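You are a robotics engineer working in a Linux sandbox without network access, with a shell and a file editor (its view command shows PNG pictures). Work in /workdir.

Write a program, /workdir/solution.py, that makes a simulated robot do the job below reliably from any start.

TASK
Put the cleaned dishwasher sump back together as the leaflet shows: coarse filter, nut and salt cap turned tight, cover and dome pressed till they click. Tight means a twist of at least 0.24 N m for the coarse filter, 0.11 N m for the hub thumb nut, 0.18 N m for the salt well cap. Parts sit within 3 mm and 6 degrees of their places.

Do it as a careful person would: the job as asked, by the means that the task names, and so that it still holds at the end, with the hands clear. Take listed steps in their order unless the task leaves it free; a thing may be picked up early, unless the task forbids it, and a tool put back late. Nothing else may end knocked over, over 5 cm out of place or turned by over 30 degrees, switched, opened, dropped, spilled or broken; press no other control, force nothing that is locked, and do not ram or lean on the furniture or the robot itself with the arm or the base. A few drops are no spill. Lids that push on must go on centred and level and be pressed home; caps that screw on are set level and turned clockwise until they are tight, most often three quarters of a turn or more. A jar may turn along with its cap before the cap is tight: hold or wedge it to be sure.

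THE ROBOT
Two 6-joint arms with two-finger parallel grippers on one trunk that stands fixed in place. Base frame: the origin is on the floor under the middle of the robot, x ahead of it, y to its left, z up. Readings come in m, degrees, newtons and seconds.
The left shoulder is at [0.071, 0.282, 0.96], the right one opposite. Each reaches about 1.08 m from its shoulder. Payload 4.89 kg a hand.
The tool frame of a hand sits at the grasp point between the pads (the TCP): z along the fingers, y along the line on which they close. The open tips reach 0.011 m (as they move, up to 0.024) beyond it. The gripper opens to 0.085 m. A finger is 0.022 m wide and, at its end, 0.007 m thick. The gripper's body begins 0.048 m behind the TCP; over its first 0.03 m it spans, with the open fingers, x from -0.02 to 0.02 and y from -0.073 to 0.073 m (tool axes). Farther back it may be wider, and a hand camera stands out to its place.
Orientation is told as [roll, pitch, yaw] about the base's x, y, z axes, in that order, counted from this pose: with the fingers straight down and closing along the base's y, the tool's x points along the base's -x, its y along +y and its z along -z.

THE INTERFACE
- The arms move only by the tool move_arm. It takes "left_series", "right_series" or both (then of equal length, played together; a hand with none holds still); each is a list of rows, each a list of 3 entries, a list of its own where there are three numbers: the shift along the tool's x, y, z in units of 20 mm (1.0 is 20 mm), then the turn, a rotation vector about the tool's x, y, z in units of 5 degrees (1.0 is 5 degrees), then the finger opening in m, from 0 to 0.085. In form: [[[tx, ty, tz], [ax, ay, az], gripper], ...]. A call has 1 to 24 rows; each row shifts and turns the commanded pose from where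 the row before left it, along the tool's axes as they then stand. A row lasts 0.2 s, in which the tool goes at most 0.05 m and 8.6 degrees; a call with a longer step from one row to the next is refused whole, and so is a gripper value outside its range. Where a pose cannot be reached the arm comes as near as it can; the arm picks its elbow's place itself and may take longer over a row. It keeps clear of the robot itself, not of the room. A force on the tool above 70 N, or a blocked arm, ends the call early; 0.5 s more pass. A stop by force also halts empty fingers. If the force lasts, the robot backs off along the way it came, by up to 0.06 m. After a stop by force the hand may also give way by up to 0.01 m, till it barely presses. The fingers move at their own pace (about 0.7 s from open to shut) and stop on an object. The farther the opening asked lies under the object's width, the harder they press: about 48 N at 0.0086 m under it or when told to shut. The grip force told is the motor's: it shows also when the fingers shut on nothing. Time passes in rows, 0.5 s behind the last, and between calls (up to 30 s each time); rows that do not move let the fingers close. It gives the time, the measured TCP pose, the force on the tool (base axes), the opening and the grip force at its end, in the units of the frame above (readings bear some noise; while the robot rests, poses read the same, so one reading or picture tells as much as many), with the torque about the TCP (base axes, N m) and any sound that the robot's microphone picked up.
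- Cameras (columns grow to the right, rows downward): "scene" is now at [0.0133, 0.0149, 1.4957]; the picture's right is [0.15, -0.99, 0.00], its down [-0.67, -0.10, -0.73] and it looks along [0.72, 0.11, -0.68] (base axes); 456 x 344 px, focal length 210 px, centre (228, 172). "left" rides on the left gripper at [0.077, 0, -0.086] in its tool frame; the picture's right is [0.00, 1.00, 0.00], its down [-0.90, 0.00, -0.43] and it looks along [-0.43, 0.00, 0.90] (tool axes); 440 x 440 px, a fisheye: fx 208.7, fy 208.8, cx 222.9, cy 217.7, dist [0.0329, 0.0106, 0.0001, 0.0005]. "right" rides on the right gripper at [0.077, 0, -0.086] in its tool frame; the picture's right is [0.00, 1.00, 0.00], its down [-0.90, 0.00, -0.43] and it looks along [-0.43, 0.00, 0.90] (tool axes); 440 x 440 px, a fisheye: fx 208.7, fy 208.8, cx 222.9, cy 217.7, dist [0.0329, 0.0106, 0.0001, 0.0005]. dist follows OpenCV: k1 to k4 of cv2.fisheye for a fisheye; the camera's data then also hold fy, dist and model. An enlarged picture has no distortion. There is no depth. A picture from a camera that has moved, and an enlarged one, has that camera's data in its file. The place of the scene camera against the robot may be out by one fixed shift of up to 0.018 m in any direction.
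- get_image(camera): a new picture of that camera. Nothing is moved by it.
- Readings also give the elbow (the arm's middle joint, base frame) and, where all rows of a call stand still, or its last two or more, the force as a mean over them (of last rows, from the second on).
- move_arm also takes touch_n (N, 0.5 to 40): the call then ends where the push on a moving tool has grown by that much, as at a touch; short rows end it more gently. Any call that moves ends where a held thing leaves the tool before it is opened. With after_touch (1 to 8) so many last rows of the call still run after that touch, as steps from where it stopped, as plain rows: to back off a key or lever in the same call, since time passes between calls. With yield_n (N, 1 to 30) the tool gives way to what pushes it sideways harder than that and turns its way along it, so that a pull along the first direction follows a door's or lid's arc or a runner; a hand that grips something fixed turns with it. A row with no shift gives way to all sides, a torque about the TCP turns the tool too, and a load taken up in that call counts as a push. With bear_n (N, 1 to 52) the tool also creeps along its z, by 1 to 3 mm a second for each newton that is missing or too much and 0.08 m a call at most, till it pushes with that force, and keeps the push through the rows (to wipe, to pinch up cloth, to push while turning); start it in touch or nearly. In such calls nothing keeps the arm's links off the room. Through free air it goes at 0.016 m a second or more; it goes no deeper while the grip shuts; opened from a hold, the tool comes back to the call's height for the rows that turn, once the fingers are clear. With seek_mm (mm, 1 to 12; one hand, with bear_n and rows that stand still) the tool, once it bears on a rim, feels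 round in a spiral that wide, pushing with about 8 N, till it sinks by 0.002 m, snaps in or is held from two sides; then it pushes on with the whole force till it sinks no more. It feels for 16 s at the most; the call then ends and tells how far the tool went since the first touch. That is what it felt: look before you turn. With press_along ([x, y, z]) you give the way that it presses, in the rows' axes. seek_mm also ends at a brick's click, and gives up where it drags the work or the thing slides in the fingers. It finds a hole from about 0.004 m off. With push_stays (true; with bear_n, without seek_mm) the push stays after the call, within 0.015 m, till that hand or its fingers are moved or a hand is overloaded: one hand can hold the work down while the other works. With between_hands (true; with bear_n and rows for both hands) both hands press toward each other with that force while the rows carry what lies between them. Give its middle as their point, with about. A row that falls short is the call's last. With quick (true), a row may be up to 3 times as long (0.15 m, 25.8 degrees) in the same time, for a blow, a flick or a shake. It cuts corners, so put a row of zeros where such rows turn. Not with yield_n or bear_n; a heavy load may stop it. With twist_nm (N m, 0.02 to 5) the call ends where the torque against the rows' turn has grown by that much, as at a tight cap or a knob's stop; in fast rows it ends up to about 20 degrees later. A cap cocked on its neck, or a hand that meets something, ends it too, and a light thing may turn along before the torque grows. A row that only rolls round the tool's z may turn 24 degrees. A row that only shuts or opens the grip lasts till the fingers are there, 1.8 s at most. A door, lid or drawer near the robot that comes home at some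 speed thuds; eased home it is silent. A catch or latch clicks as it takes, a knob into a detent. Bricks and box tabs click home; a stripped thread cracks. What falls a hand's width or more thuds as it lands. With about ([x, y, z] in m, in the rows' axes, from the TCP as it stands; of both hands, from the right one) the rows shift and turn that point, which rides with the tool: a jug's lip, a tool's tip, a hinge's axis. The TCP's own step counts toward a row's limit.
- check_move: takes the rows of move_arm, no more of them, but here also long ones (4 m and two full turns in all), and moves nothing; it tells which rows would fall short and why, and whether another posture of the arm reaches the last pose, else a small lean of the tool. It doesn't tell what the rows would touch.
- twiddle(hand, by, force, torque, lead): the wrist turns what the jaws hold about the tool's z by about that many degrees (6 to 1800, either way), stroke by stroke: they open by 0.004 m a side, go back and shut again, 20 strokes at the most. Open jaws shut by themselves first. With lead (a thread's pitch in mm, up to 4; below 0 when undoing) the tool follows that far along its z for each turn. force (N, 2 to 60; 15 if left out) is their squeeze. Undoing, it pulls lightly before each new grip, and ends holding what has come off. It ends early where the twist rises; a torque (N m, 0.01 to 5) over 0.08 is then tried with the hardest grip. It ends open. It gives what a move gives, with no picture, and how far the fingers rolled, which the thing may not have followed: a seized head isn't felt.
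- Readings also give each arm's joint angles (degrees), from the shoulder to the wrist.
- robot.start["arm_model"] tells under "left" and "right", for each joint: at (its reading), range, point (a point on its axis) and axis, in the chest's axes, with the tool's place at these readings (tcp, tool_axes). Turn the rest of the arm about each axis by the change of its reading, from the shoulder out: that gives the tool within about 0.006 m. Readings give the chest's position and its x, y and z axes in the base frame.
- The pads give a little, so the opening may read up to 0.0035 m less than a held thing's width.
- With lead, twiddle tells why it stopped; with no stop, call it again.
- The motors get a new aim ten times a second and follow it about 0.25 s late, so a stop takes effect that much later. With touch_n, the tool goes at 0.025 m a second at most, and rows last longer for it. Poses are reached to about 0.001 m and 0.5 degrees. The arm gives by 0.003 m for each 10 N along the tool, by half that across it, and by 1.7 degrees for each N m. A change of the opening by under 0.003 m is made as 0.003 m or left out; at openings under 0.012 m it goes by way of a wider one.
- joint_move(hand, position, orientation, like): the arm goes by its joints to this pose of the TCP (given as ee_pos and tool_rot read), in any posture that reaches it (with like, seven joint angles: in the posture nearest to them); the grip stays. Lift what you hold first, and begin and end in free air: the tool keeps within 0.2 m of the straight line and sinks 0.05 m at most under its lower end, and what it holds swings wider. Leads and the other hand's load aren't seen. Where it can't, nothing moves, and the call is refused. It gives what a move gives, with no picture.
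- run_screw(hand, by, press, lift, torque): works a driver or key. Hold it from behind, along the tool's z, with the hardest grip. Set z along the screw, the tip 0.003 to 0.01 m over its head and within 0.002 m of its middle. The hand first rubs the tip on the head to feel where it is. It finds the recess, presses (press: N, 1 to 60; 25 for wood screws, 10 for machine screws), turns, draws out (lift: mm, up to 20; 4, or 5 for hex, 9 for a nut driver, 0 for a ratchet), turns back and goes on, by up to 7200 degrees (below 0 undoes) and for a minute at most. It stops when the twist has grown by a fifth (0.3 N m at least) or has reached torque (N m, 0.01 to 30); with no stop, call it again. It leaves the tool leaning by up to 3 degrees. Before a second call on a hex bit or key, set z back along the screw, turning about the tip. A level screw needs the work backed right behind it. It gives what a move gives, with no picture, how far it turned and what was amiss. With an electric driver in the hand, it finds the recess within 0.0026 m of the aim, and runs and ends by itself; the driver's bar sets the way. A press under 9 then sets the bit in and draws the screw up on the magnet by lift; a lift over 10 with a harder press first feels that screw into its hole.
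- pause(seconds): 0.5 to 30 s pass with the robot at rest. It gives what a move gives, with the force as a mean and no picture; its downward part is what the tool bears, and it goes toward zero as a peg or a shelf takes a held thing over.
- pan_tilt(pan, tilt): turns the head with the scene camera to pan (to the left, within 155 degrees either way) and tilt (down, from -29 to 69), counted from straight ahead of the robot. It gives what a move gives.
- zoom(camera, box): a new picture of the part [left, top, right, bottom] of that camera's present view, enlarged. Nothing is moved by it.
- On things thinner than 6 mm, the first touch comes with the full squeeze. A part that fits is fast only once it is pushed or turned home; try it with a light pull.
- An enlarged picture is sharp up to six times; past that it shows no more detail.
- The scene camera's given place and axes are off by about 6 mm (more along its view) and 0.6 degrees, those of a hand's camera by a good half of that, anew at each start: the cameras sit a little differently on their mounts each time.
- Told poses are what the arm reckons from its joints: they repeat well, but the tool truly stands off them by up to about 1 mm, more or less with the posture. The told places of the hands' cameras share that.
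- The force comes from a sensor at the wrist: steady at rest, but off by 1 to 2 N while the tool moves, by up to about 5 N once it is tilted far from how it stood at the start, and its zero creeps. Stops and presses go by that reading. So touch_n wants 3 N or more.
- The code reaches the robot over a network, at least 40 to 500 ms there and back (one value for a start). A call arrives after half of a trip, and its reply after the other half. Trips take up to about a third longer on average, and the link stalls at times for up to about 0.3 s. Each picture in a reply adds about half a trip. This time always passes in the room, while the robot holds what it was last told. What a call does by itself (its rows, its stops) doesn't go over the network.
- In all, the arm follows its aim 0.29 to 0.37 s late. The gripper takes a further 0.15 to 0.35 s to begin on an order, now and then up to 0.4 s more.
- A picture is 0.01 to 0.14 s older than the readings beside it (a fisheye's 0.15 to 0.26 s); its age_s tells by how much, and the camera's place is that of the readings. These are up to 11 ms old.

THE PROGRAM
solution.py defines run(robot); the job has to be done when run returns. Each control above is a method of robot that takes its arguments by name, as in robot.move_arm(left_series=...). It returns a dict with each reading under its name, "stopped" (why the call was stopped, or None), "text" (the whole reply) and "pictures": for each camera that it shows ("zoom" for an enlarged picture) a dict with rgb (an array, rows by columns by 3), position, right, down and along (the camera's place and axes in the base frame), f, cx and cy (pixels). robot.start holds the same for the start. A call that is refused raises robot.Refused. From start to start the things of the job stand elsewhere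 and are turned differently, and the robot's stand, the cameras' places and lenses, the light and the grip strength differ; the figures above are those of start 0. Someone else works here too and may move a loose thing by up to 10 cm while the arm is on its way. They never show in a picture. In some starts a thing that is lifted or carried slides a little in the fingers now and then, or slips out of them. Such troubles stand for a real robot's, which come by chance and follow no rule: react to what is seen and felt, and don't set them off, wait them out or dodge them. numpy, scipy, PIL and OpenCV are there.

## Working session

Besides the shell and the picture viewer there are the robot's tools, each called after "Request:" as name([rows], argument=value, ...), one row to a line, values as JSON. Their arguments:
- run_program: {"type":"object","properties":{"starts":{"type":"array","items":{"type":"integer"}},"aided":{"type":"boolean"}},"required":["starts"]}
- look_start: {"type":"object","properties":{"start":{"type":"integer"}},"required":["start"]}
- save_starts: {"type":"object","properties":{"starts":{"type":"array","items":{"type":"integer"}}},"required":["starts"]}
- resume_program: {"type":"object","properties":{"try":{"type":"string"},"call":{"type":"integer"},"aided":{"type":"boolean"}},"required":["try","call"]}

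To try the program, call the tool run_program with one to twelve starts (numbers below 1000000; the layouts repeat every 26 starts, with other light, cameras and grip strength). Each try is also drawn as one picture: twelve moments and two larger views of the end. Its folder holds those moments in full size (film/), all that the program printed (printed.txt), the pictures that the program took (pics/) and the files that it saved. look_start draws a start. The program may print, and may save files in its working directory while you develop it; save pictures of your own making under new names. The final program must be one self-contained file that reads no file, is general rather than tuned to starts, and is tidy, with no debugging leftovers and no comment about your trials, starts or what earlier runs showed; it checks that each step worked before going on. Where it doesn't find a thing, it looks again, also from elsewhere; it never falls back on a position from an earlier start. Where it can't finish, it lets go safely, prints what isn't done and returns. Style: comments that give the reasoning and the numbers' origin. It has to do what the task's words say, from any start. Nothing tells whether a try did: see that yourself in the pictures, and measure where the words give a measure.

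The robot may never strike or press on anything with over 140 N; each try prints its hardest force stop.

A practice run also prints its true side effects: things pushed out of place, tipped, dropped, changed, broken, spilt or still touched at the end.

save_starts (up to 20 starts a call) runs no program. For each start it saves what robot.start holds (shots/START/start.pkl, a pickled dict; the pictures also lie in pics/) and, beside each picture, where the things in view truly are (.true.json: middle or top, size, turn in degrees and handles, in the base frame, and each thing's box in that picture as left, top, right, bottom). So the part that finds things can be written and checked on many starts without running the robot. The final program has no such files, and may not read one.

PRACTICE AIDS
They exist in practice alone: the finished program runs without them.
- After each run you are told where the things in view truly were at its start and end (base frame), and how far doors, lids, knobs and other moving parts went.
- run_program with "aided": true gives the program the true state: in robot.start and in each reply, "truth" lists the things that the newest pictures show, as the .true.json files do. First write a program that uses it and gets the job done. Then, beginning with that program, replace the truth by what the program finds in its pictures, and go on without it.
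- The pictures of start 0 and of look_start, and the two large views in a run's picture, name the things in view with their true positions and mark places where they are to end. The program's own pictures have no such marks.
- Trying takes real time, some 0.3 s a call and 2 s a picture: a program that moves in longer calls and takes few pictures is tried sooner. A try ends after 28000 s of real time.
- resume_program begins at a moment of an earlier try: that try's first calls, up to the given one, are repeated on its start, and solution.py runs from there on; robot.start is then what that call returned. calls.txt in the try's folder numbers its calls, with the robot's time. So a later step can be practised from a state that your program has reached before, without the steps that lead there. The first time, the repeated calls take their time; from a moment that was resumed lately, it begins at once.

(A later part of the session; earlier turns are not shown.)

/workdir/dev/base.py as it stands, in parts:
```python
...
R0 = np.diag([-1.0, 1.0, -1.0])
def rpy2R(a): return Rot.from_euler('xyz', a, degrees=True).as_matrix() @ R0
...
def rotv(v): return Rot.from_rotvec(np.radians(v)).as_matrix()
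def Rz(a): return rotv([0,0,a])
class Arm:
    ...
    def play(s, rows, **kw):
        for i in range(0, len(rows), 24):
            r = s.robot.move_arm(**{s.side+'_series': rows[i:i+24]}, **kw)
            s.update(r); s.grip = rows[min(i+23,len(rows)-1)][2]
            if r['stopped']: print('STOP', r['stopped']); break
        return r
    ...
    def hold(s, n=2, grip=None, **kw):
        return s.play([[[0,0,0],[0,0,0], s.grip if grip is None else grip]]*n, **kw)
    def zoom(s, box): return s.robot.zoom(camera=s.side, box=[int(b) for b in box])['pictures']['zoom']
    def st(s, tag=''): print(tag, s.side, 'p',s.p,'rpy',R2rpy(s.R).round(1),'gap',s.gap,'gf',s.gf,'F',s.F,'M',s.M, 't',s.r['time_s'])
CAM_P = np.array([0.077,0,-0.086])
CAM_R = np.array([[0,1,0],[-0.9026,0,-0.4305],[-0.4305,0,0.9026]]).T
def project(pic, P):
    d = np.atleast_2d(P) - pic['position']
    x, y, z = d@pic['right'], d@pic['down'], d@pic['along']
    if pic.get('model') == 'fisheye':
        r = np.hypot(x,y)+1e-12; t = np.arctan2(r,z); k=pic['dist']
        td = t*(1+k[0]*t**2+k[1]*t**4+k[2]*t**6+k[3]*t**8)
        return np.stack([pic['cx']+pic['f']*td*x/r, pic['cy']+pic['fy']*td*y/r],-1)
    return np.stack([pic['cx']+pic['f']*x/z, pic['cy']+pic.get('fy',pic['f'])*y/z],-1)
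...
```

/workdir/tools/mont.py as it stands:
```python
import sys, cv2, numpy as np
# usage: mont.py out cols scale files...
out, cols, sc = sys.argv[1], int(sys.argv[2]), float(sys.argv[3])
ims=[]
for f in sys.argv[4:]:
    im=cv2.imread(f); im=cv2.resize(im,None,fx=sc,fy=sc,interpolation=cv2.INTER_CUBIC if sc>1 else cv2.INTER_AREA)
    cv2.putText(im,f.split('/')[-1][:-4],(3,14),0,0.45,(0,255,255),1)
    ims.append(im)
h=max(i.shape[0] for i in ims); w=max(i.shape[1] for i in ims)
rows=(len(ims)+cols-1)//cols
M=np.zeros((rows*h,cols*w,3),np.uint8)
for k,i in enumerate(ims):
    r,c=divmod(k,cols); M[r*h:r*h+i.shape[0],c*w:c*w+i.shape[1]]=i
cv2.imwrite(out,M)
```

View /workdir/view/a.png

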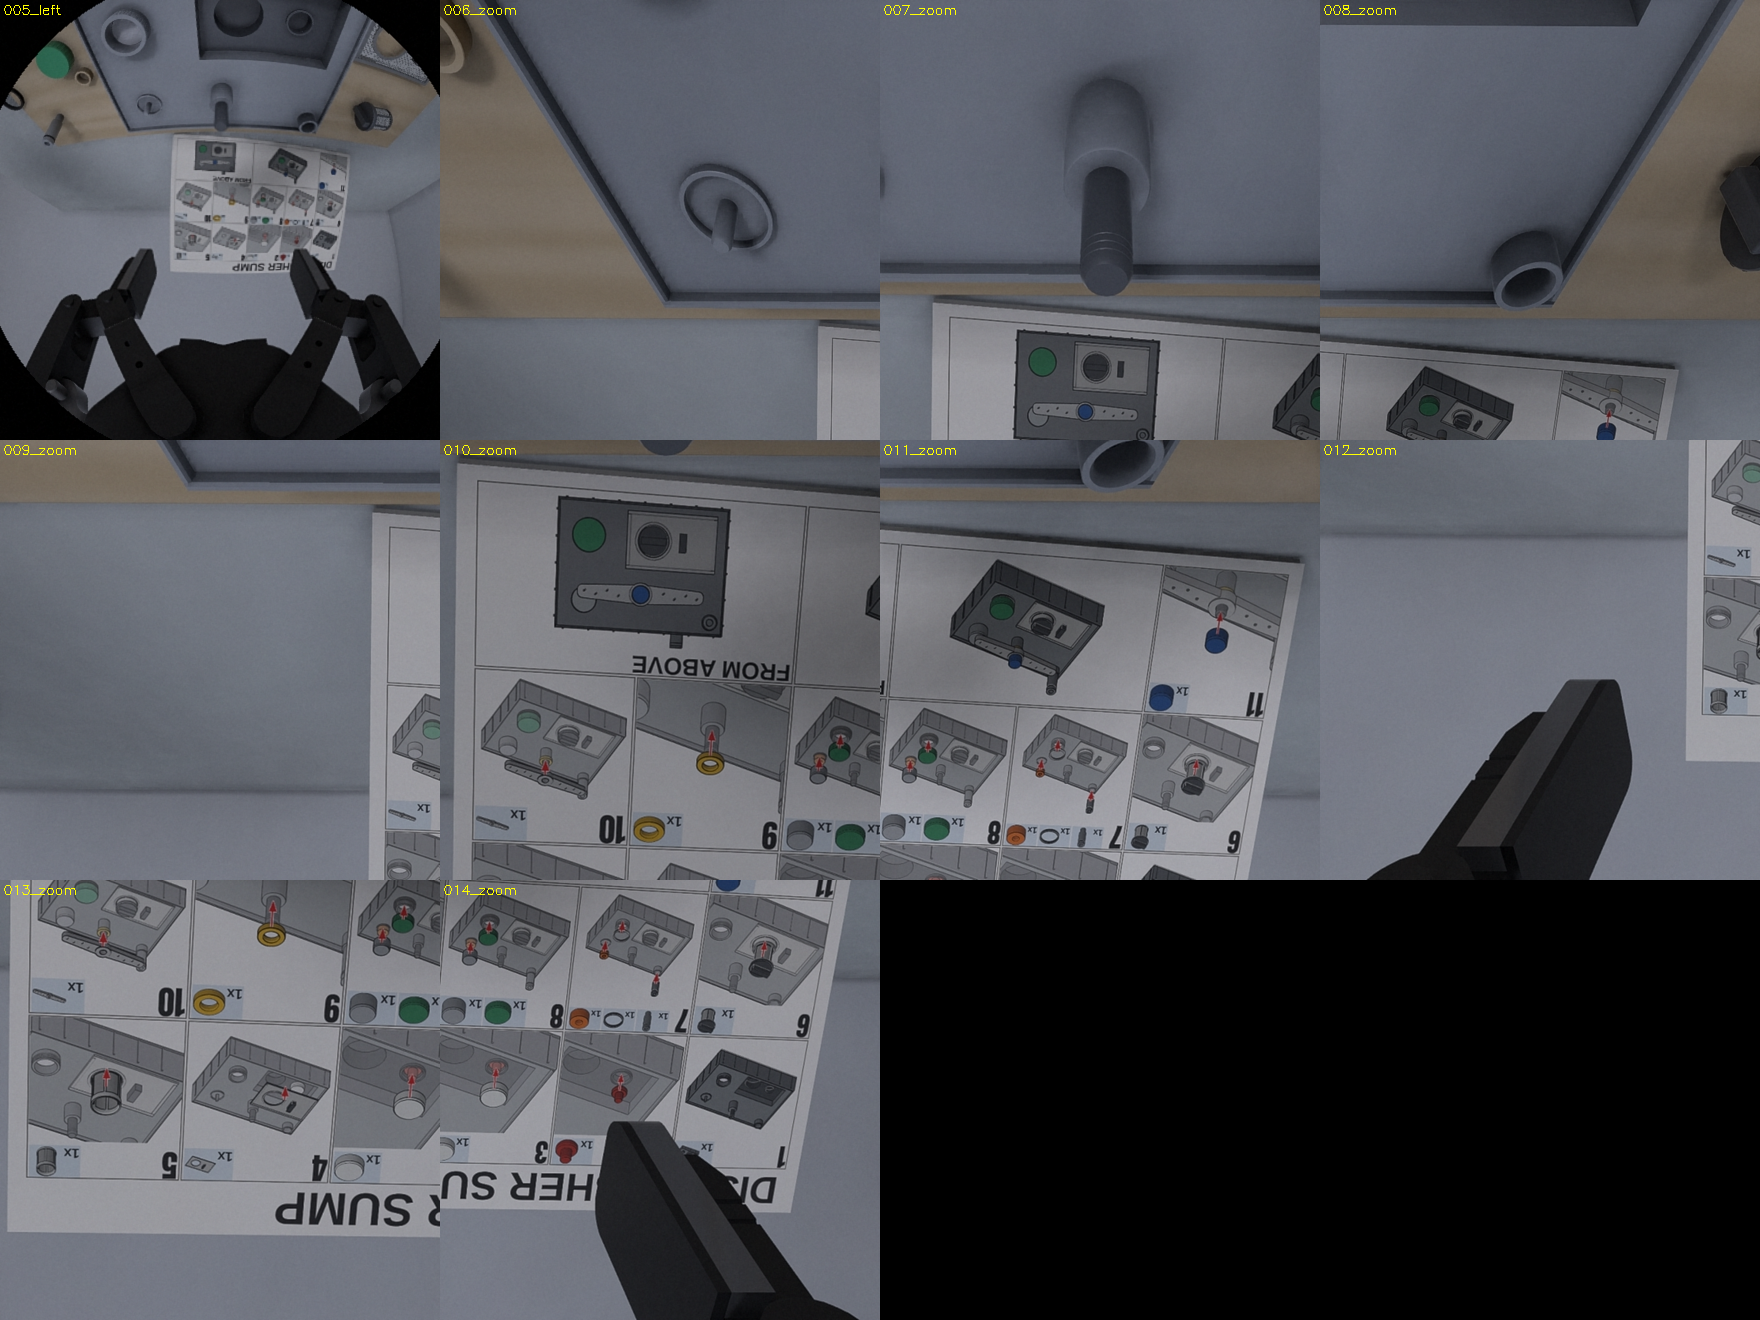

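```bash
cd /workdir; cat > dev/kin.py <<'EOF'

SH = {'left': np.array([0.06,0.42,0.96]), 'right': np.array([0.06,-0.42,0.96])}
def ik(side, p, R):
    """returns reach margin (m) and joint angles (pan, shoulder, elbow, wrist1, wrist2, roll)"""
    sg = 1.0 if side=='left' else -1.0
    z = R[:,2]; W = p - 0.242*z - SH[side]
    rho = math.hypot(W[0],W[1])
    az = math.atan2(W[1],W[0]) + sg*math.asin(min(1,0.134/rho))
    u = np.array([math.cos(az),math.sin(az),0]); n = np.array([-u[1],u[0],0])
    a5 = np.cross(z,n); a5/=np.linalg.norm(a5)
    V = W - 0.1*a5
    r, h = V@u, V[2]; d = math.hypot(r,h)
    roll = math.degrees(math.atan2(R[:,1]@a5, R[:,0]@-a5))
    el = math.degrees(math.acos(np.clip((d*d-0.425**2-0.392**2)/(2*0.425*0.392),-1,1)))
    return 0.817-d, -sg*math.degrees(az), el, roll
def ori(yaw=0, tilt=0, az=0):
    """fingers leaning by tilt toward azimuth az"""
    ax = np.array([math.sin(math.radians(az)), -math.cos(math.radians(az)), 0])
    return rotv(ax*tilt) @ Rz(yaw) @ R0
def split(R):
    z=R[:,2]; ax=np.cross([0,0,-1],z); s=np.linalg.norm(ax)
    tv = ax/s*math.degrees(math.atan2(s,-z[2])) if s>1e-9 else np.zeros(3)
    Y = rotv(-tv)@R@R0
    return tv, math.degrees(math.atan2(Y[1,0],Y[0,0]))
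def wrap(a): return (a+180)%360-180
def travel(s, p, R, step=0.045, turn=8.0, grip=None, **kw):
    p=np.array(p,float)
    t0,y0=split(s.R); t1,y1=split(R)
    r0=ik(s.side,s.p,s.R)[3]; r1=ik(s.side,p,R)[3]
    dy=wrap(y1-y0); want=-(r1-r0)*ROLL_SIGN
    dy+=360*round((want-dy)/360)
    n=int(math.ceil(max(np.linalg.norm(p-s.p)/step,(abs(dy)+np.linalg.norm(t1-t0))/turn,1)))
    rows=[]; prev=(s.p,s.R)
    for i in range(1,n+1):
        a=i/n; cur=(s.p+(p-s.p)*a, rotv(t0+(t1-t0)*a)@Rz(y0+dy*a)@R0)
        rows+=s.rows(cur[0],cur[1],0.049,8.5,grip,start=prev); prev=cur
    return s.play(rows,**kw)
Arm.travel=travel
ROLL_SIGN=1
EOF
cat > /tmp/t.py <<'EOF'
exec(open('/workdir/dev/base.py').read()); exec(open('/workdir/dev/kin.py').read())
import pickle
for s in range(4):
    d=pickle.load(open(f'/workdir/shots/{s}/start.pkl','rb'))
    for k in('left','right'):
        print(k,d[k+'_joint angles'],np.round(ik(k,np.array(d[k+'_ee_pos']),rpy2R(d[k+'_tool_rot'])),2), np.round(ik(k,np.array(d[k+'_ee_pos']),ori(30)),2))
print(ik('left',np.array([0.8509,0.0312,0.9905]),R0))
print(ori(0,30,0)[:,2])
EOF
python3 /tmp/t.py
```

```text
left [-4.5, 6.2, 0.0, 97.0, 103.2, 89.9, -4.6] [ 0.28 -4.55 97.01  4.65] [  0.27  -4.5   96.92 -25.5 ]
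right [19.0, 9.8, 0.0, 82.6, 92.4, 90.0, 19.0] [ 0.2  19.01 82.53 19.01] [  0.2   19.01  82.53 -10.99]
left [12.9, 3.5, 0.0, 92.8, 96.3, 90.0, 12.9] [  0.25  12.92  92.82 -12.82] [  0.25  12.92  92.82 -42.92]
right [6.2, 5.8, 0.0, 102.1, 107.9, 90.0, 6.2] [  0.3   6.2 102.2   6.2] [  0.3   6.2 102.2 -23.8]
left [-21.0, -29.7, 0.0, 130.9, 101.2, 90.0, -21.0] [  0.48 -20.99 130.91  20.99] [  0.48 -20.96 130.85  -9.04]
right [-11.9, 17.2, 0.0, 89.5, 106.7, 90.0, -11.8] [  0.24 -11.87  89.44 -11.87] [  0.24 -11.87  89.44 -41.87]
left [20.0, -18.7, 0.0, 113.2, 94.4, 89.9, 19.9] [  0.37  20.08 113.14 -19.98] [  0.37  20.1  113.19 -50.1 ]
right [3.7, 6.9, 0.0, 91.9, 98.7, 90.0, 3.8] [ 0.25  3.66 91.92  3.76] [  0.25   3.66  92.01 -26.34]
(-0.0007884957928766534, 17.43271115988836, 0.0, -17.43271115988836)
[ 0.5    0.    -0.866]
```

```bash
cd /workdir; cat >> dev/kin.py <<'EOF'
def look_pose(P, dist, yaw, tilt, az, off=12.0):
    """tool pose so that P is seen 'off' degrees above the picture's centre at that distance"""
    R=ori(yaw,tilt,az)
    d=CAM_R@np.array([0,-math.sin(math.radians(off)),math.cos(math.radians(off))])
    return np.array(P)-R@(CAM_P+dist*d), R
def told_cam(s):
    c=s.robot.start['pictures'][s.side]
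    k=s.side; R=rpy2R(s.robot.start[k+'_tool_rot']); p=np.array(s.robot.start[k+'_ee_pos'])
    out=dict(c); Q=s.R@R.T
    out['position']=s.p+Q@(c['position']-p)
    for a in('right','down','along'): out[a]=Q@c[a]
    return out
def shot(s,P,half):
    c=told_cam(s); uv=project(c,np.array(P))[0]
    h=max(37,half/np.linalg.norm(np.array(P)-c['position'])*c['f'])
    uv=np.clip(uv,h,440-h)
    pic=s.zoom([uv[0]-h,uv[1]-h,uv[0]+h,uv[1]+h])
    pic['p']=s.p.copy(); pic['R']=s.R.copy(); pic['side']=s.side; pic['P']=np.array(P)
    return pic
Arm.shot=shot
EOF
cat > dev/e2.py <<'EOF'
import pickle
def run(robot):
    L, Rr = Arm(robot,'left'), Arm(robot,'right')
    c=np.array([0.835,0.03,0.80]); out=[]
    pts={'pump':[0.795,0.125,0.77],'filt':[0.795,0.05,0.78],'salt':[0.785,-0.065,0.81],'hub':[0.88,0.03,0.84],'float':[0.885,-0.065,0.81],'feed':[0.92,0.155,0.81]}
    for A,O,sg in ((L,Rr,1),(Rr,L,-1)):
        O.travel([0.5,-0.45*sg,1.15],R0)
        for yaw,tilt,az,dist in ((0,10,-20*sg,0.27),(150*sg,25,-25*sg,0.27),(70*sg,20,-30*sg,0.27),(-110*sg,25,-30*sg,0.27),(0,25,-20*sg,0.26)):
            p,R=look_pose(c,dist,yaw,tilt,az)
            k=ik(A.side,p,R); print(p,np.round(k,2))
            if k[0]<0.003 or abs(k[3])>172: continue
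            A.travel(p,R); A.hold(3); A.st()
            pic=A.shot(c,0.19); pic['tag']='all'; out.append(pic)
            for n,P in pts.items():
                pic=A.shot(P,0.055); pic['tag']=n; out.append(pic)
    pickle.dump(out,open('pan.pkl','wb'))
EOF
cat dev/base.py dev/kin.py dev/e2.py > solution.py
```

```text
(no output)
```

Request:
run_program(starts=[3], aided=true)

```text
start 3: the program ran to its end; ended at 67 s after 92 calls; force stops 0; side effects: none; picture: runs/005_start3/film.png
truly, at the start (base frame, m): sump pan middle [0.847, 0.03, 0.812], turned -90.0 degrees; check valve middle [0.671, 0.215, 0.759], turned -67.0 degrees; sump sieve middle [0.785, 0.295, 0.761], turned -90.0 degrees; fine filter middle [0.642, 0.299, 0.782], turned 105.0 degrees; bearing ring middle [0.655, -0.129, 0.753], turned 5.0 degrees; short spray arm middle [0.655, 0.062, 0.757], turned -90.0 degrees; float middle [0.661, -0.191, 0.757], turned 87.0 degrees; salt seal middle [0.855, -0.369, 0.753], turned 100.0 degrees; feed pipe middle [0.935, -0.291, 0.784], turned -7.0 degrees; pump cover middle [0.641, 0.397, 0.757], turned -93.0 degrees; coarse filter middle [0.924, 0.3, 0.773], turned 88.0 degrees; hub thumb nut middle [0.68, -0.24, 0.758], turned -90.0 degrees; float dome middle [0.663, -0.347, 0.763], turned 11.0 degrees; salt well cap middle [0.816, -0.216, 0.758], turned -50.0 degrees
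truly, at the end (base frame, m): sump pan middle [0.847, 0.03, 0.812], turned -90.0 degrees; check valve middle [0.671, 0.215, 0.759], turned -67.0 degrees; sump sieve middle [0.785, 0.295, 0.761], turned -90.0 degrees; fine filter middle [0.642, 0.299, 0.782], turned 105.0 degrees; bearing ring middle [0.655, -0.129, 0.753], turned 5.0 degrees; short spray arm middle [0.655, 0.062, 0.757], turned -90.0 degrees; float middle [0.661, -0.191, 0.757], turned 87.0 degrees; salt seal middle [0.855, -0.369, 0.753], turned 100.0 degrees; feed pipe middle [0.935, -0.291, 0.784], turned -7.0 degrees; pump cover middle [0.641, 0.397, 0.757], turned -93.0 degrees; coarse filter middle [0.924, 0.3, 0.773], turned 88.0 degrees; hub thumb nut middle [0.68, -0.24, 0.758], turned -90.0 degrees; float dome middle [0.663, -0.347, 0.763], turned 11.0 degrees; salt well cap middle [0.816, -0.216, 0.758], turned -50.0 degrees; sump board middle [0.82, 0.03, 0.75], turned -90.0 degrees; sump leaflet middle [1.151, 0.128, 0.873], turned -96.0 degrees
[0.82   0.0406 0.9761] [  0.08  17.32  51.11 -17.36]
 left p [0.8198 0.0407 0.9758] rpy [-3.4 -9.4  0.3] gap 0.0853 gf 0.2 F [-0.3  0.3  0.1] M [-0.05 -0.03  0.  ] t 6.3
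[0.7565 0.068  0.9541] [   0.22   15.69   85.77 -166.55]
 left p [0.7571 0.0679 0.9547] rpy [ -2.1  24.9 149.3] gap 0.0853 gf 0.2 F [0.3 0.6 0.5] M [-0.04  0.08  0.02] t 13.5
[0.7876 0.0732 0.9651] [  0.17  14.29  75.09 -85.2 ]
 left p [0.7878 0.0729 0.9653] rpy [-19.9   3.4  69.6] gap 0.0853 gf 0.1 F [-0.6  1.   0.3] M [-0.12 -0.05  0.  ] t 18.8
[0.7654 0.0543 0.961 ] [ 0.2  15.86 82.45 92.86]
 left p [0.7649 0.0544 0.9611] rpy [  24.6   -4.  -111. ] gap 0.0853 gf 0.1 F [-0.1  0.8  0.3] M [-0.08  0.03  0.  ] t 26.6
[0.7837 0.0546 0.9577] [  0.19  16.88  79.05 -17.17]
 left p [0.7843 0.0554 0.9569] rpy [ -9.1 -23.5   1.9] gap 0.0853 gf 0.0 F [-0.8  0.4  0.4] M [-0.03 -0.07  0.04] t 32.5
STOP stopped in row 5 (left hand): the arm was blocked (forearm on something outside); the commanded pose is now the measured one
[0.82   0.0194 0.9761] [ 0.05 21.32 41.17 21.3 ]
 right p [0.8192 0.0202 0.9744] rpy [ 3.3 -9.4 -0.3] gap 0.0853 gf 0.0 F [0.  0.7 0. ] M [-0.13 -0.01 -0.03] t 40.5
[ 0.7565 -0.008   0.9541] [  0.19  20.5   79.65 170.92]
 right p [ 0.7566 -0.0084  0.9541] rpy [   2.1   24.9 -149.3] gap 0.0853 gf 0.1 F [ 1.2  1.4 -0.3] M [-0.2   0.2  -0.05] t 47.7
[ 0.7876 -0.0132  0.9651] [ 0.14 18.84 68.75 89.5 ]
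 right p [ 0.7873 -0.0131  0.9656] rpy [ 19.8   3.2 -69.7] gap 0.0853 gf 0.0 F [ 0.9  0.9 -0.7] M [-0.13  0.11 -0.03] t 52.9
[0.7654 0.0057 0.961 ] [  0.17  20.57  76.14 -88.56]
 right p [0.7655 0.0057 0.9618] rpy [-24.7  -4.3 111. ] gap 0.0853 gf 0.0 F [ 1.4  0.5 -1. ] M [-0.05  0.18  0.  ] t 60.6
[0.7837 0.0054 0.9577] [ 0.16 21.44 72.35 21.3 ]
 right p [0.7837 0.0047 0.9572] rpy [  8.8 -23.4  -1.6] gap 0.0853 gf 0.1 F [ 1.4  1.7 -1.1] M [-0.25  0.14 -0.09] t 66.5
```

View /workdir/runs/005_start3/film.png

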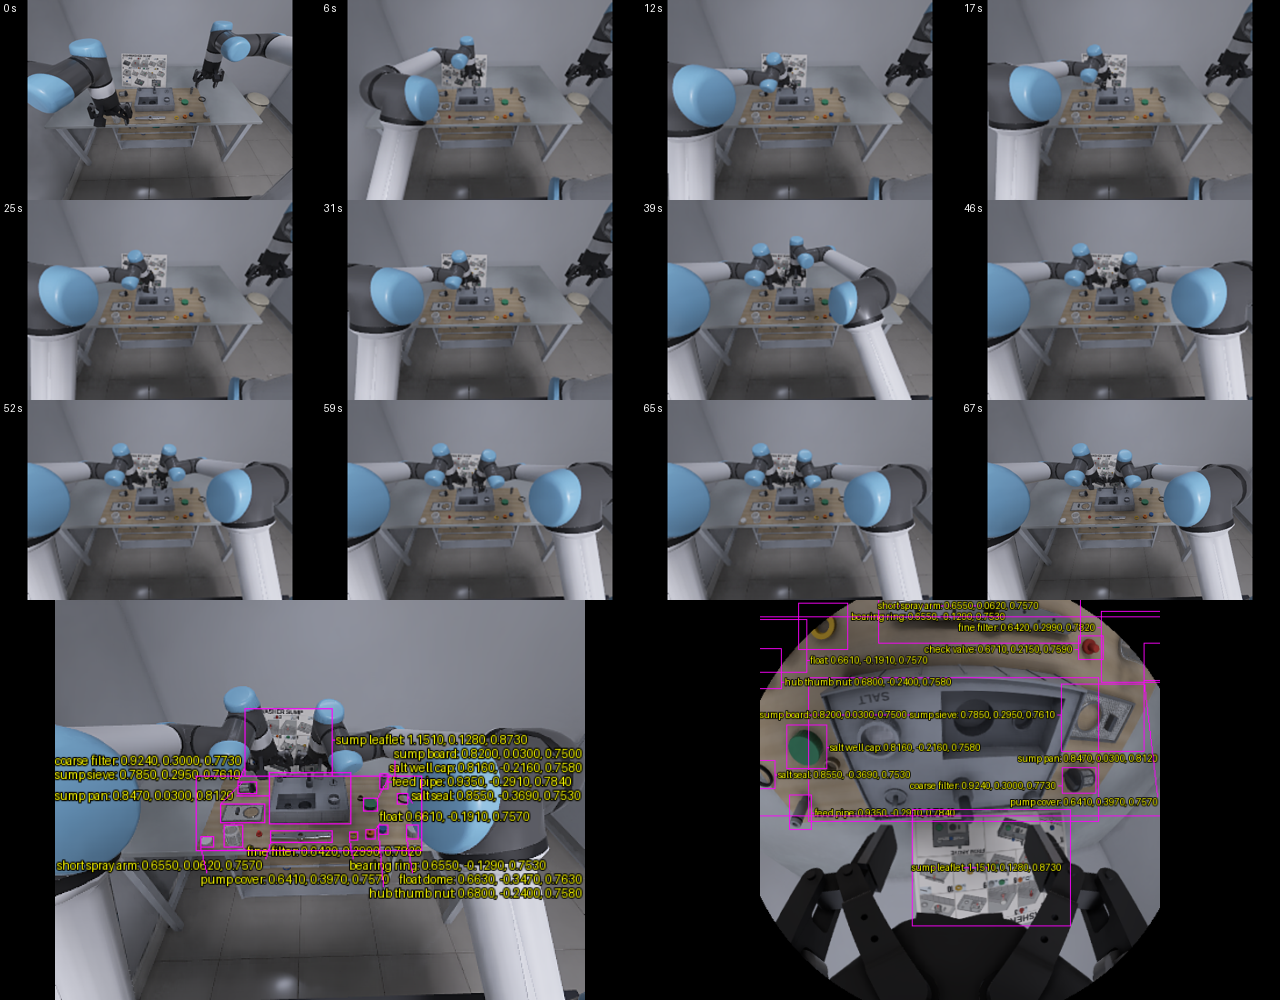

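```bash
cd /workdir; ls runs/005_start3; python3 tools/mont.py view/a.png 2 2 shots/6/pics/000_scene.png shots/8/pics/000_scene.png shots/3/pics/000_left.png shots/3/pics/000_scene.png
```

```text
calls.txt
film
film.png
pan.pkl
pics
printed.txt
solution.py
```

View /workdir/view/a.png

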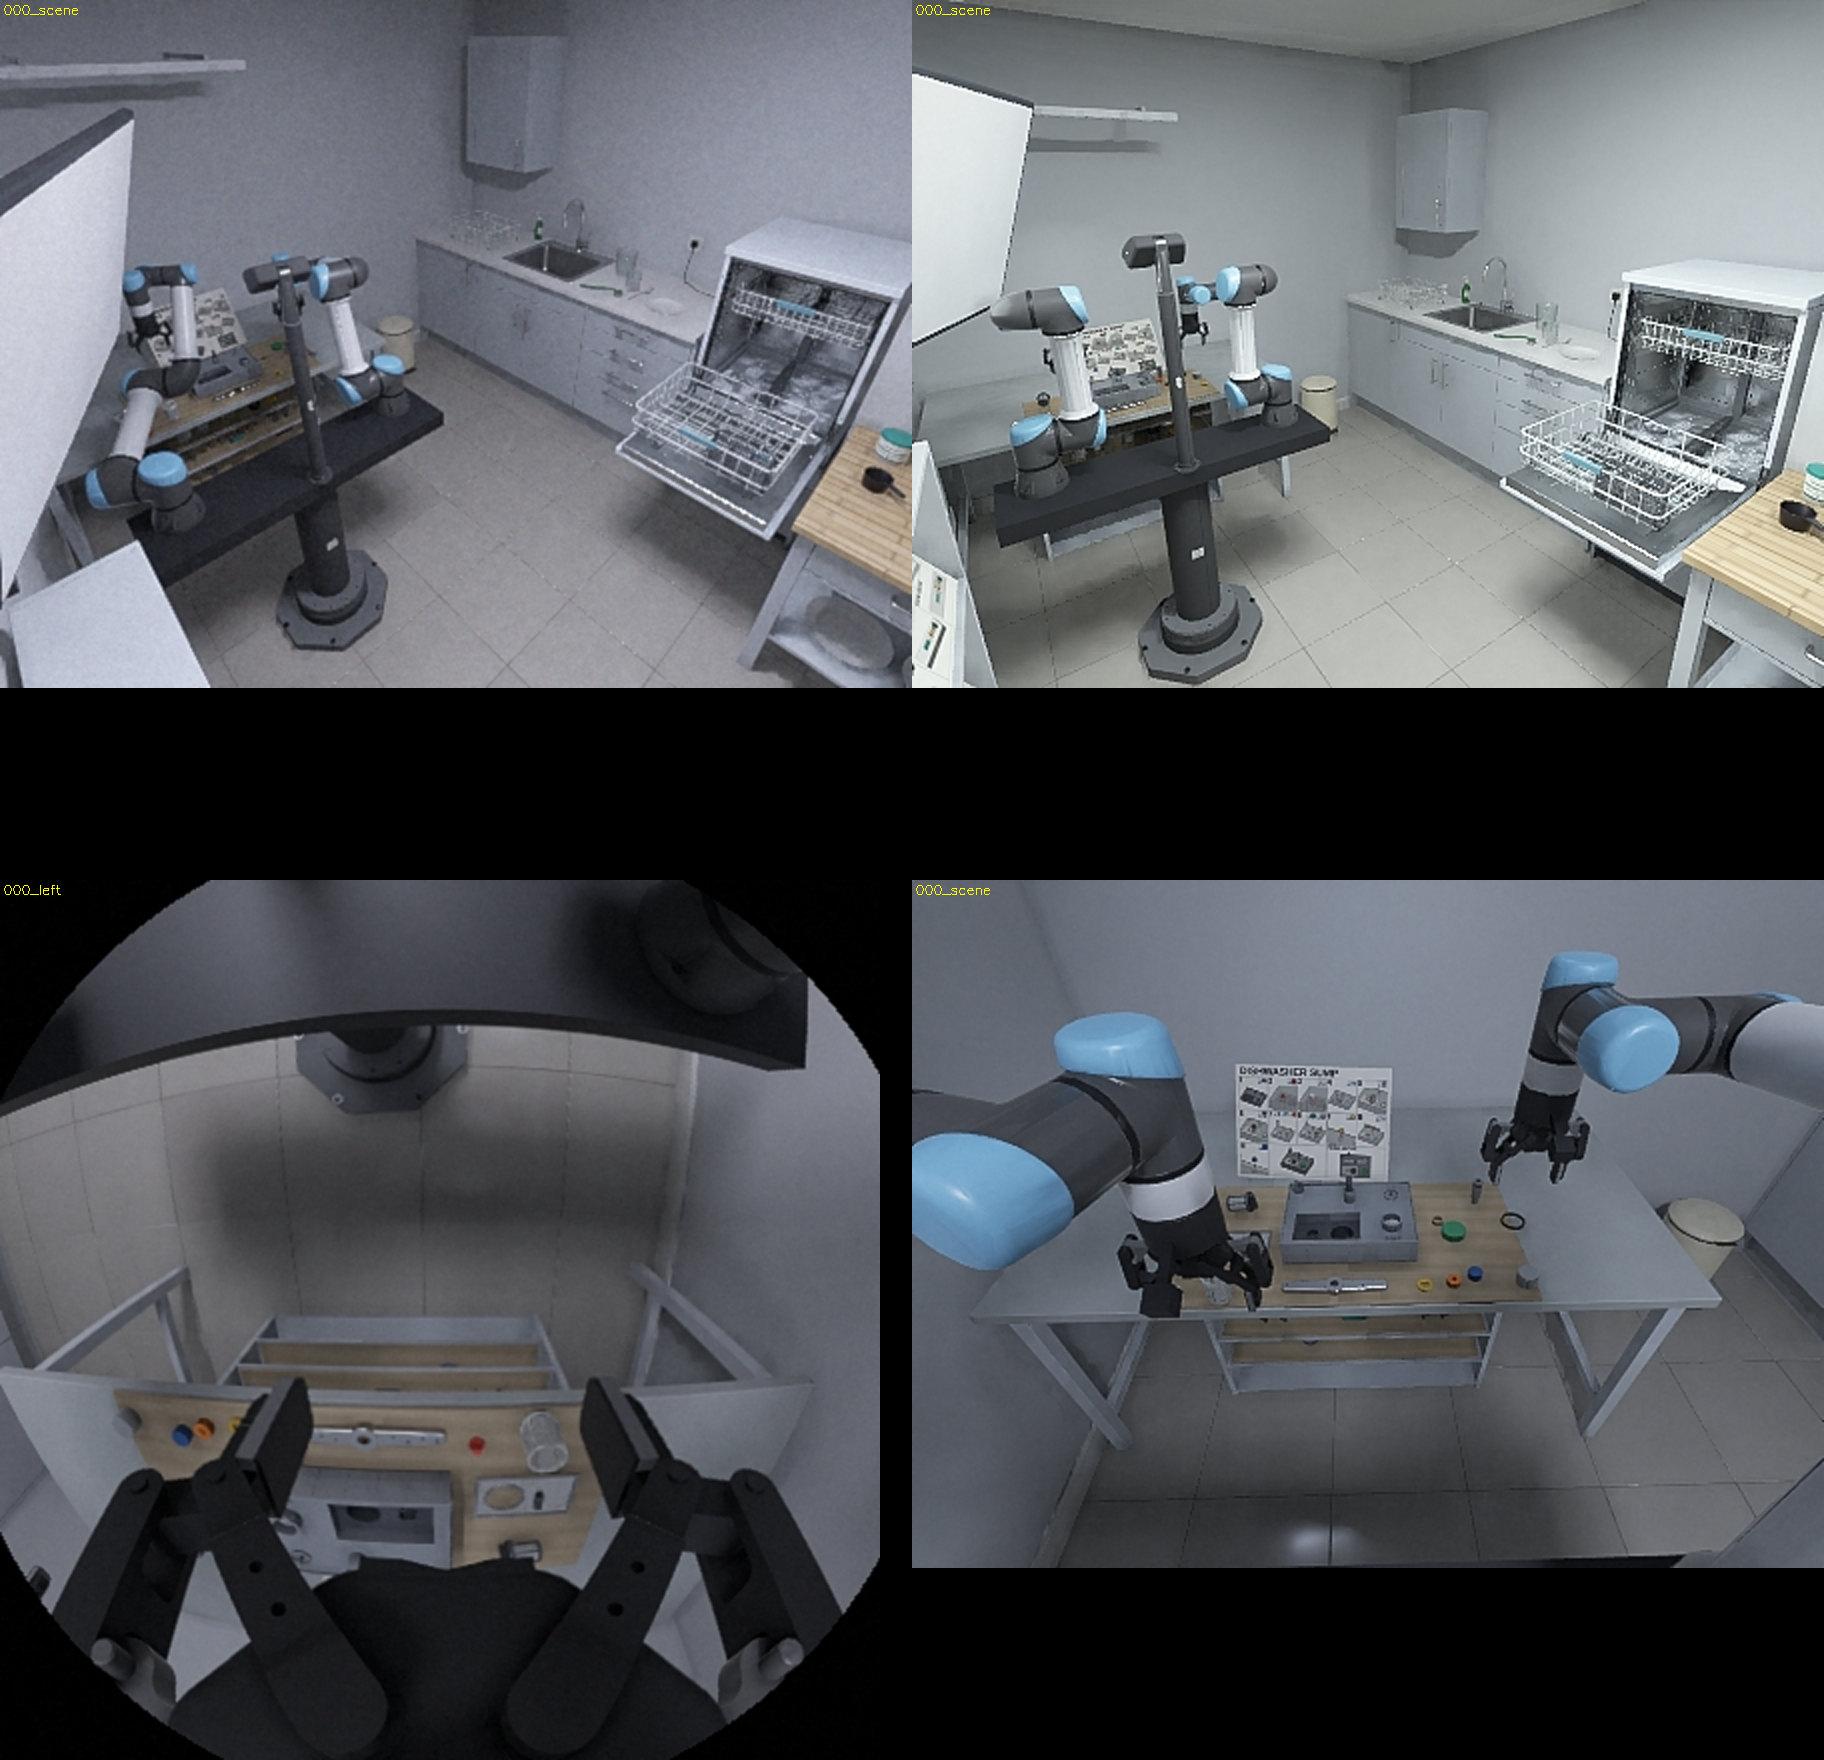

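```bash
cd /workdir; sed -n 38,52p runs/005_start3/calls.txt; python3 -c "
import pickle
for s in range(13):
    d=pickle.load(open(f'shots/{s}/start.pkl','rb'))
    print(s,d['left_ee_pos'],d['left_tool_rot'],d['left_joint angles'],d['right_ee_pos'],d['right_tool_rot'],d['right_joint angles'],d['chest position'], d['pictures']['scene']['position'], d['pictures']['left']['f'],d['pictures']['left']['rgb'].shape, d['pictures']['right']['f'])
"
cat > dev/e3.py <<'EOF'
def run(robot):
    L, Rr = Arm(robot,'left'), Arm(robot,'right')
    print(robot.start['text'])
    r=L.travel([0.5,0.45,1.15],R0); print(r['text'])
    robot.get_image(camera='scene')
    r=L.travel([0.5,0.45,1.15],R0,step=0.02); print(r['text'])
    robot.get_image(camera='scene')
EOF
cat dev/base.py dev/kin.py dev/e3.py > solution.py
```

```text
38 31.2 s move_arm
39 32.5 s move_arm
40 32.6 s zoom
41 32.7 s zoom
42 32.9 s zoom
43 33.0 s zoom
44 33.1 s zoom
45 33.3 s zoom
46 33.4 s zoom
47 35.8 s move_arm
48 39.2 s move_arm
49 40.5 s move_arm
50 40.6 s zoom
51 40.8 s zoom
52 40.9 s zoom
0 [0.5969, 0.3278, 1.0511] [-0.1, -0.1, -0.1] [-4.5, 6.2, 0.0, 97.0, 103.2, 89.9, -4.6] [0.5499, -0.1095, 1.1205] [0.0, 0.0, 0.0] [19.0, 9.8, 0.0, 82.6, 92.4, 90.0, 19.0] [0.0001, 0.0001, 0.96] [0.0133 0.0149 1.4957] 208.7 (440, 440, 3) 208.7
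1 [0.5327, 0.1741, 1.0989] [0.0, 0.0, -0.1] [12.9, 3.5, 0.0, 92.8, 96.3, 90.0, 12.9] [0.558, -0.2311, 1.0201] [0.0, 0.0, 0.0] [6.2, 5.8, 0.0, 102.1, 107.9, 90.0, 6.2] [-0.0001, 0.0001, 0.9599] [0.0115 0.0104 1.4919] 208.7 (440, 440, 3) 208.7
2 [0.3641, 0.393, 1.0112] [0.0, -0.1, 0.0] [-21.0, -29.7, 0.0, 130.9, 101.2, 90.0, -21.0] [0.6759, -0.4125, 1.0119] [0.0, 0.0, 0.0] [-11.9, 17.2, 0.0, 89.5, 106.7, 90.0, -11.8] [-0.0001, -0.0001, 0.96] [ 0.0166 -0.019   1.5031] 208.7 (440, 440, 3) 208.7
3 [0.3467, 0.1724, 1.09] [0.0, 0.1, -0.1] [20.0, -18.7, 0.0, 113.2, 94.4, 89.9, 19.9] [0.5882, -0.2519, 1.0798] [0.0, 0.1, -0.1] [3.7, 6.9, 0.0, 91.9, 98.7, 90.0, 3.8] [0.0001, 0.0002, 0.9599] [ 0.016  -0.0017  1.4985] 208.7 (440, 440, 3) 208.7
4 [0.6467, 0.4077, 1.0827] [0.0, 0.0, -0.1] [-12.0, 11.2, 0.0, 86.5, 97.7, 90.0, -12.1] [0.5907, -0.1152, 1.1023] [0.0, 0.1, -0.1] [17.2, 14.5, 0.0, 79.4, 93.8, 90.0, 17.3] [-0.0, -0.0002, 0.96] [0.0145 0.0124 1.4972] 208.7 (440, 440, 3) 208.7
5 [0.5088, 0.2352, 1.0633] [0.0, 0.0, 0.0] [6.3, -2.3, 0.0, 104.0, 101.6, 90.0, 6.4] [0.5269, -0.19, 1.0731] [0.0, 0.1, 0.0] [11.3, 2.3, 0.0, 97.9, 100.1, 90.0, 11.3] [-0.0001, 0.0, 0.9599] [0.0133 0.0138 1.4956] 208.7 (440, 440, 3) 208.7
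6 [0.5973, 0.2478, 1.1207] [0.0, 0.0, -0.1] [-148.5, -78.2, 0.0, 42.0, -36.2, 90.0, -148.6] [0.6697, -0.3283, 1.0202] [0.0, 0.0, -0.1] [-4.0, 17.0, 0.0, 88.5, 105.5, 90.0, -3.9] [-0.0001, -0.0, 0.9598] [-1.3958  0.5635  2.1262] 208.7 (440, 440, 3) 208.7
7 [0.5001, 0.2529, 1.0455] [0.0, 0.0, 0.0] [4.2, -3.9, 0.0, 108.2, 104.3, 90.0, 4.1] [0.536, -0.1646, 1.0221] [0.1, 0.0, 0.0] [13.9, 6.7, 0.0, 100.8, 107.6, 90.0, 13.8] [0.0, 0.0001, 0.9599] [0.0112 0.0111 1.4915] 208.7 (440, 440, 3) 208.7
8 [0.4964, 0.26, 1.0393] [0.0, 0.0, 0.0] [3.4, -4.5, 0.0, 109.6, 105.1, 90.0, 3.3] [0.5088, -0.2342, 1.0418] [0.0, 0.0, 0.0] [6.5, -1.6, 0.0, 106.5, 104.9, 90.0, 6.5] [-0.0001, -0.0001, 0.9599] [-1.7838  0.4187  1.7592] 208.7 (440, 440, 3) 208.7
9 [0.5648, 0.3762, 1.0919] [0.0, 0.0, 0.0] [-10.4, 0.0, 0.0, 97.5, 97.5, 90.0, -10.4] [0.552, -0.098, 1.0442] [0.1, 0.0, -0.1] [20.0, 12.3, 0.0, 90.8, 103.2, 90.0, 20.1] [0.0, -0.0, 0.9598] [0.0132 0.0162 1.496 ] 208.7 (440, 440, 3) 208.7
10 [0.6552, 0.2757, 1.0754] [0.0, 0.0, -0.1] [1.0, 14.9, 0.0, 83.0, 97.9, 90.0, 0.9] [0.5313, -0.1771, 1.0389] [0.0, -0.1, 0.0] [12.7, 4.7, 0.0, 100.5, 105.3, 90.0, 12.7] [0.0001, 0.0, 0.9599] [0.0142 0.0127 1.4969] 208.7 (440, 440, 3) 208.7
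11 [0.3968, 0.2591, 1.0934] [0.0, 0.1, -0.1] [4.5, -19.6, 0.0, 113.2, 93.5, 90.0, 4.4] [0.6446, -0.2562, 1.0514] [0.0, -0.1, 0.0] [2.9, 14.7, 0.0, 86.7, 101.5, 90.0, 2.9] [0.0001, 0.0001, 0.9599] [0.0126 0.0133 1.4942] 208.7 (440, 440, 3) 208.7
12 [0.4942, 0.2651, 1.0433] [0.0, 0.0, 0.0] [2.8, -5.2, 0.0, 109.7, 104.4, 90.0, 2.8] [0.6001, -0.27, 1.0133] [0.0, 0.1, 0.0] [1.7, 9.9, 0.0, 98.5, 108.3, 90.0, 1.7] [-0.0001, 0.0002, 0.96] [0.0183 0.0186 1.5063] 208.7 (440, 440, 3) 208.7
```

Request:
resume_program(try="runs/005_start3", call=46)

```text
start 3: the program ran to its end; ended at 37 s after 4 calls; force stops 0; side effects: none; picture: runs/006_start3/film.png
truly, at the start (base frame, m): sump pan middle [0.847, 0.03, 0.812], turned -90.0 degrees; check valve middle [0.671, 0.215, 0.759], turned -67.0 degrees; sump sieve middle [0.785, 0.295, 0.761], turned -90.0 degrees; fine filter middle [0.642, 0.299, 0.782], turned 105.0 degrees; bearing ring middle [0.655, -0.129, 0.753], turned 5.0 degrees; short spray arm middle [0.655, 0.062, 0.757], turned -90.0 degrees; float middle [0.661, -0.191, 0.757], turned 87.0 degrees; salt seal middle [0.855, -0.369, 0.753], turned 100.0 degrees; feed pipe middle [0.935, -0.291, 0.784], turned -7.0 degrees; pump cover middle [0.641, 0.397, 0.757], turned -93.0 degrees; coarse filter middle [0.924, 0.3, 0.773], turned 88.0 degrees; hub thumb nut middle [0.68, -0.24, 0.758], turned -90.0 degrees; float dome middle [0.663, -0.347, 0.763], turned 11.0 degrees; salt well cap middle [0.816, -0.216, 0.758], turned -50.0 degrees
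truly, at the end (base frame, m): sump pan middle [0.847, 0.03, 0.812], turned -90.0 degrees; check valve middle [0.671, 0.215, 0.759], turned -67.0 degrees; sump sieve middle [0.785, 0.295, 0.761], turned -90.0 degrees; fine filter middle [0.642, 0.299, 0.782], turned 105.0 degrees; bearing ring middle [0.655, -0.129, 0.753], turned 5.0 degrees; short spray arm middle [0.655, 0.062, 0.757], turned -90.0 degrees; float middle [0.661, -0.191, 0.757], turned 87.0 degrees; salt seal middle [0.855, -0.369, 0.753], turned 100.0 degrees; feed pipe middle [0.935, -0.291, 0.784], turned -7.0 degrees; pump cover middle [0.641, 0.397, 0.757], turned -93.0 degrees; coarse filter middle [0.924, 0.3, 0.773], turned 88.0 degrees; hub thumb nut middle [0.68, -0.24, 0.758], turned -90.0 degrees; float dome middle [0.663, -0.347, 0.763], turned 11.0 degrees; salt well cap middle [0.816, -0.216, 0.758], turned -50.0 degrees; sump board middle [0.82, 0.03, 0.75], turned -90.0 degrees
4.95 times; it has an f, cx and cy of its own
STOP stopped in row 5 (left hand): the arm was blocked (forearm on something outside); the commanded pose is now the measured one
time_s: 35.8
left_ee_pos: [0.7146, 0.1359, 0.9966]
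left_tool_rot: [-7.1, -18.1, 1.0]
left_contact_force: [-0.2, 1.1, 0.4]
left_ft_torque: [-0.14, 0.02, -0.02]
left_finger_gap: 0.0853
left_finger_force: 0.2
left_joint angles: [11.5, 23.0, 0.0, 90.9, 133.1, 86.9, 11.9]
left_elbow: [0.2211, 0.3801, 1.351]
right_ee_pos: [0.4999, -0.4489, 1.1509]
right_tool_rot: [0.0, 0.1, -0.1]
right_contact_force: [-0.2, -0.7, 0.2]
right_ft_torque: [0.07, -0.04, 0.01]
right_finger_gap: 0.0853
right_finger_force: 0.1
right_joint angles: [-21.4, -9.6, 0.0, 97.6, 87.8, 90.0, -21.3]
right_elbow: [-0.0041, -0.3869, 1.3789]
left joints allow a turn about the tool's z of: [180.0, -160.0]
the left forearm leant on something, up to 104 N
chest position: [0.0001, 0.0003, 0.9599]
chest axes: [[1.0, 0.0001, 0.0], [-0.0001, 1.0, 0.0], [0.0, 0.0, 1.0]]
head pan, tilt: [-1.0, 41.4]
hardest press of base, trunk or arm so far: 44 N
stops so far: 1
stopped in row 5 (left hand): the arm was blocked (forearm on something outside); the commanded pose is now the measured one
STOP stopped in row 3 (left hand): the arm was blocked; the commanded pose is now the measured one
time_s: 36.9
left_ee_pos: [0.7083, 0.145, 1.0]
left_tool_rot: [-7.0, -17.6, 0.9]
left_contact_force: [-0.3, 0.3, -0.3]
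left_ft_torque: [-0.04, -0.05, 0.04]
left_finger_gap: 0.0853
left_finger_force: 0.0
left_joint angles: [10.8, 21.8, 0.0, 92.0, 132.3, 86.6, 11.2]
left_elbow: [0.213, 0.3839, 1.3551]
right_ee_pos: [0.4998, -0.449, 1.1508]
right_tool_rot: [0.0, 0.1, -0.1]
right_contact_force: [0.2, -1.0, 0.1]
right_ft_torque: [0.11, 0.0, -0.01]
right_finger_gap: 0.0853
right_finger_force: 0.1
right_joint angles: [-21.4, -9.6, 0.0, 97.6, 87.8, 90.0, -21.3]
right_elbow: [-0.0041, -0.3879, 1.379]
left joints allow a turn about the tool's z of: [180.0, -160.0]
the left forearm leant on something, up to 31 N
chest position: [-0.0, -0.0001, 0.9599]
chest axes: [[1.0, 0.0, 0.0001], [0.0, 1.0, 0.0003], [-0.0001, -0.0003, 1.0]]
head pan, tilt: [-1.0, 41.4]
hardest press of base, trunk or arm so far: 44 N
stops so far: 2
stopped in row 3 (left hand): the arm was blocked; the commanded pose is now the measured one
```

```bash
cd /workdir; ls runs/006_start3/pics; P=runs/006_start3/pics; python3 tools/mont.py view/a.png 2 2 $P/*scene.png runs/006_start3/film/11*.png
```

```text
052_zoom.json
052_zoom.png
054_scene.json
054_scene.png
056_scene.json
056_scene.png
```

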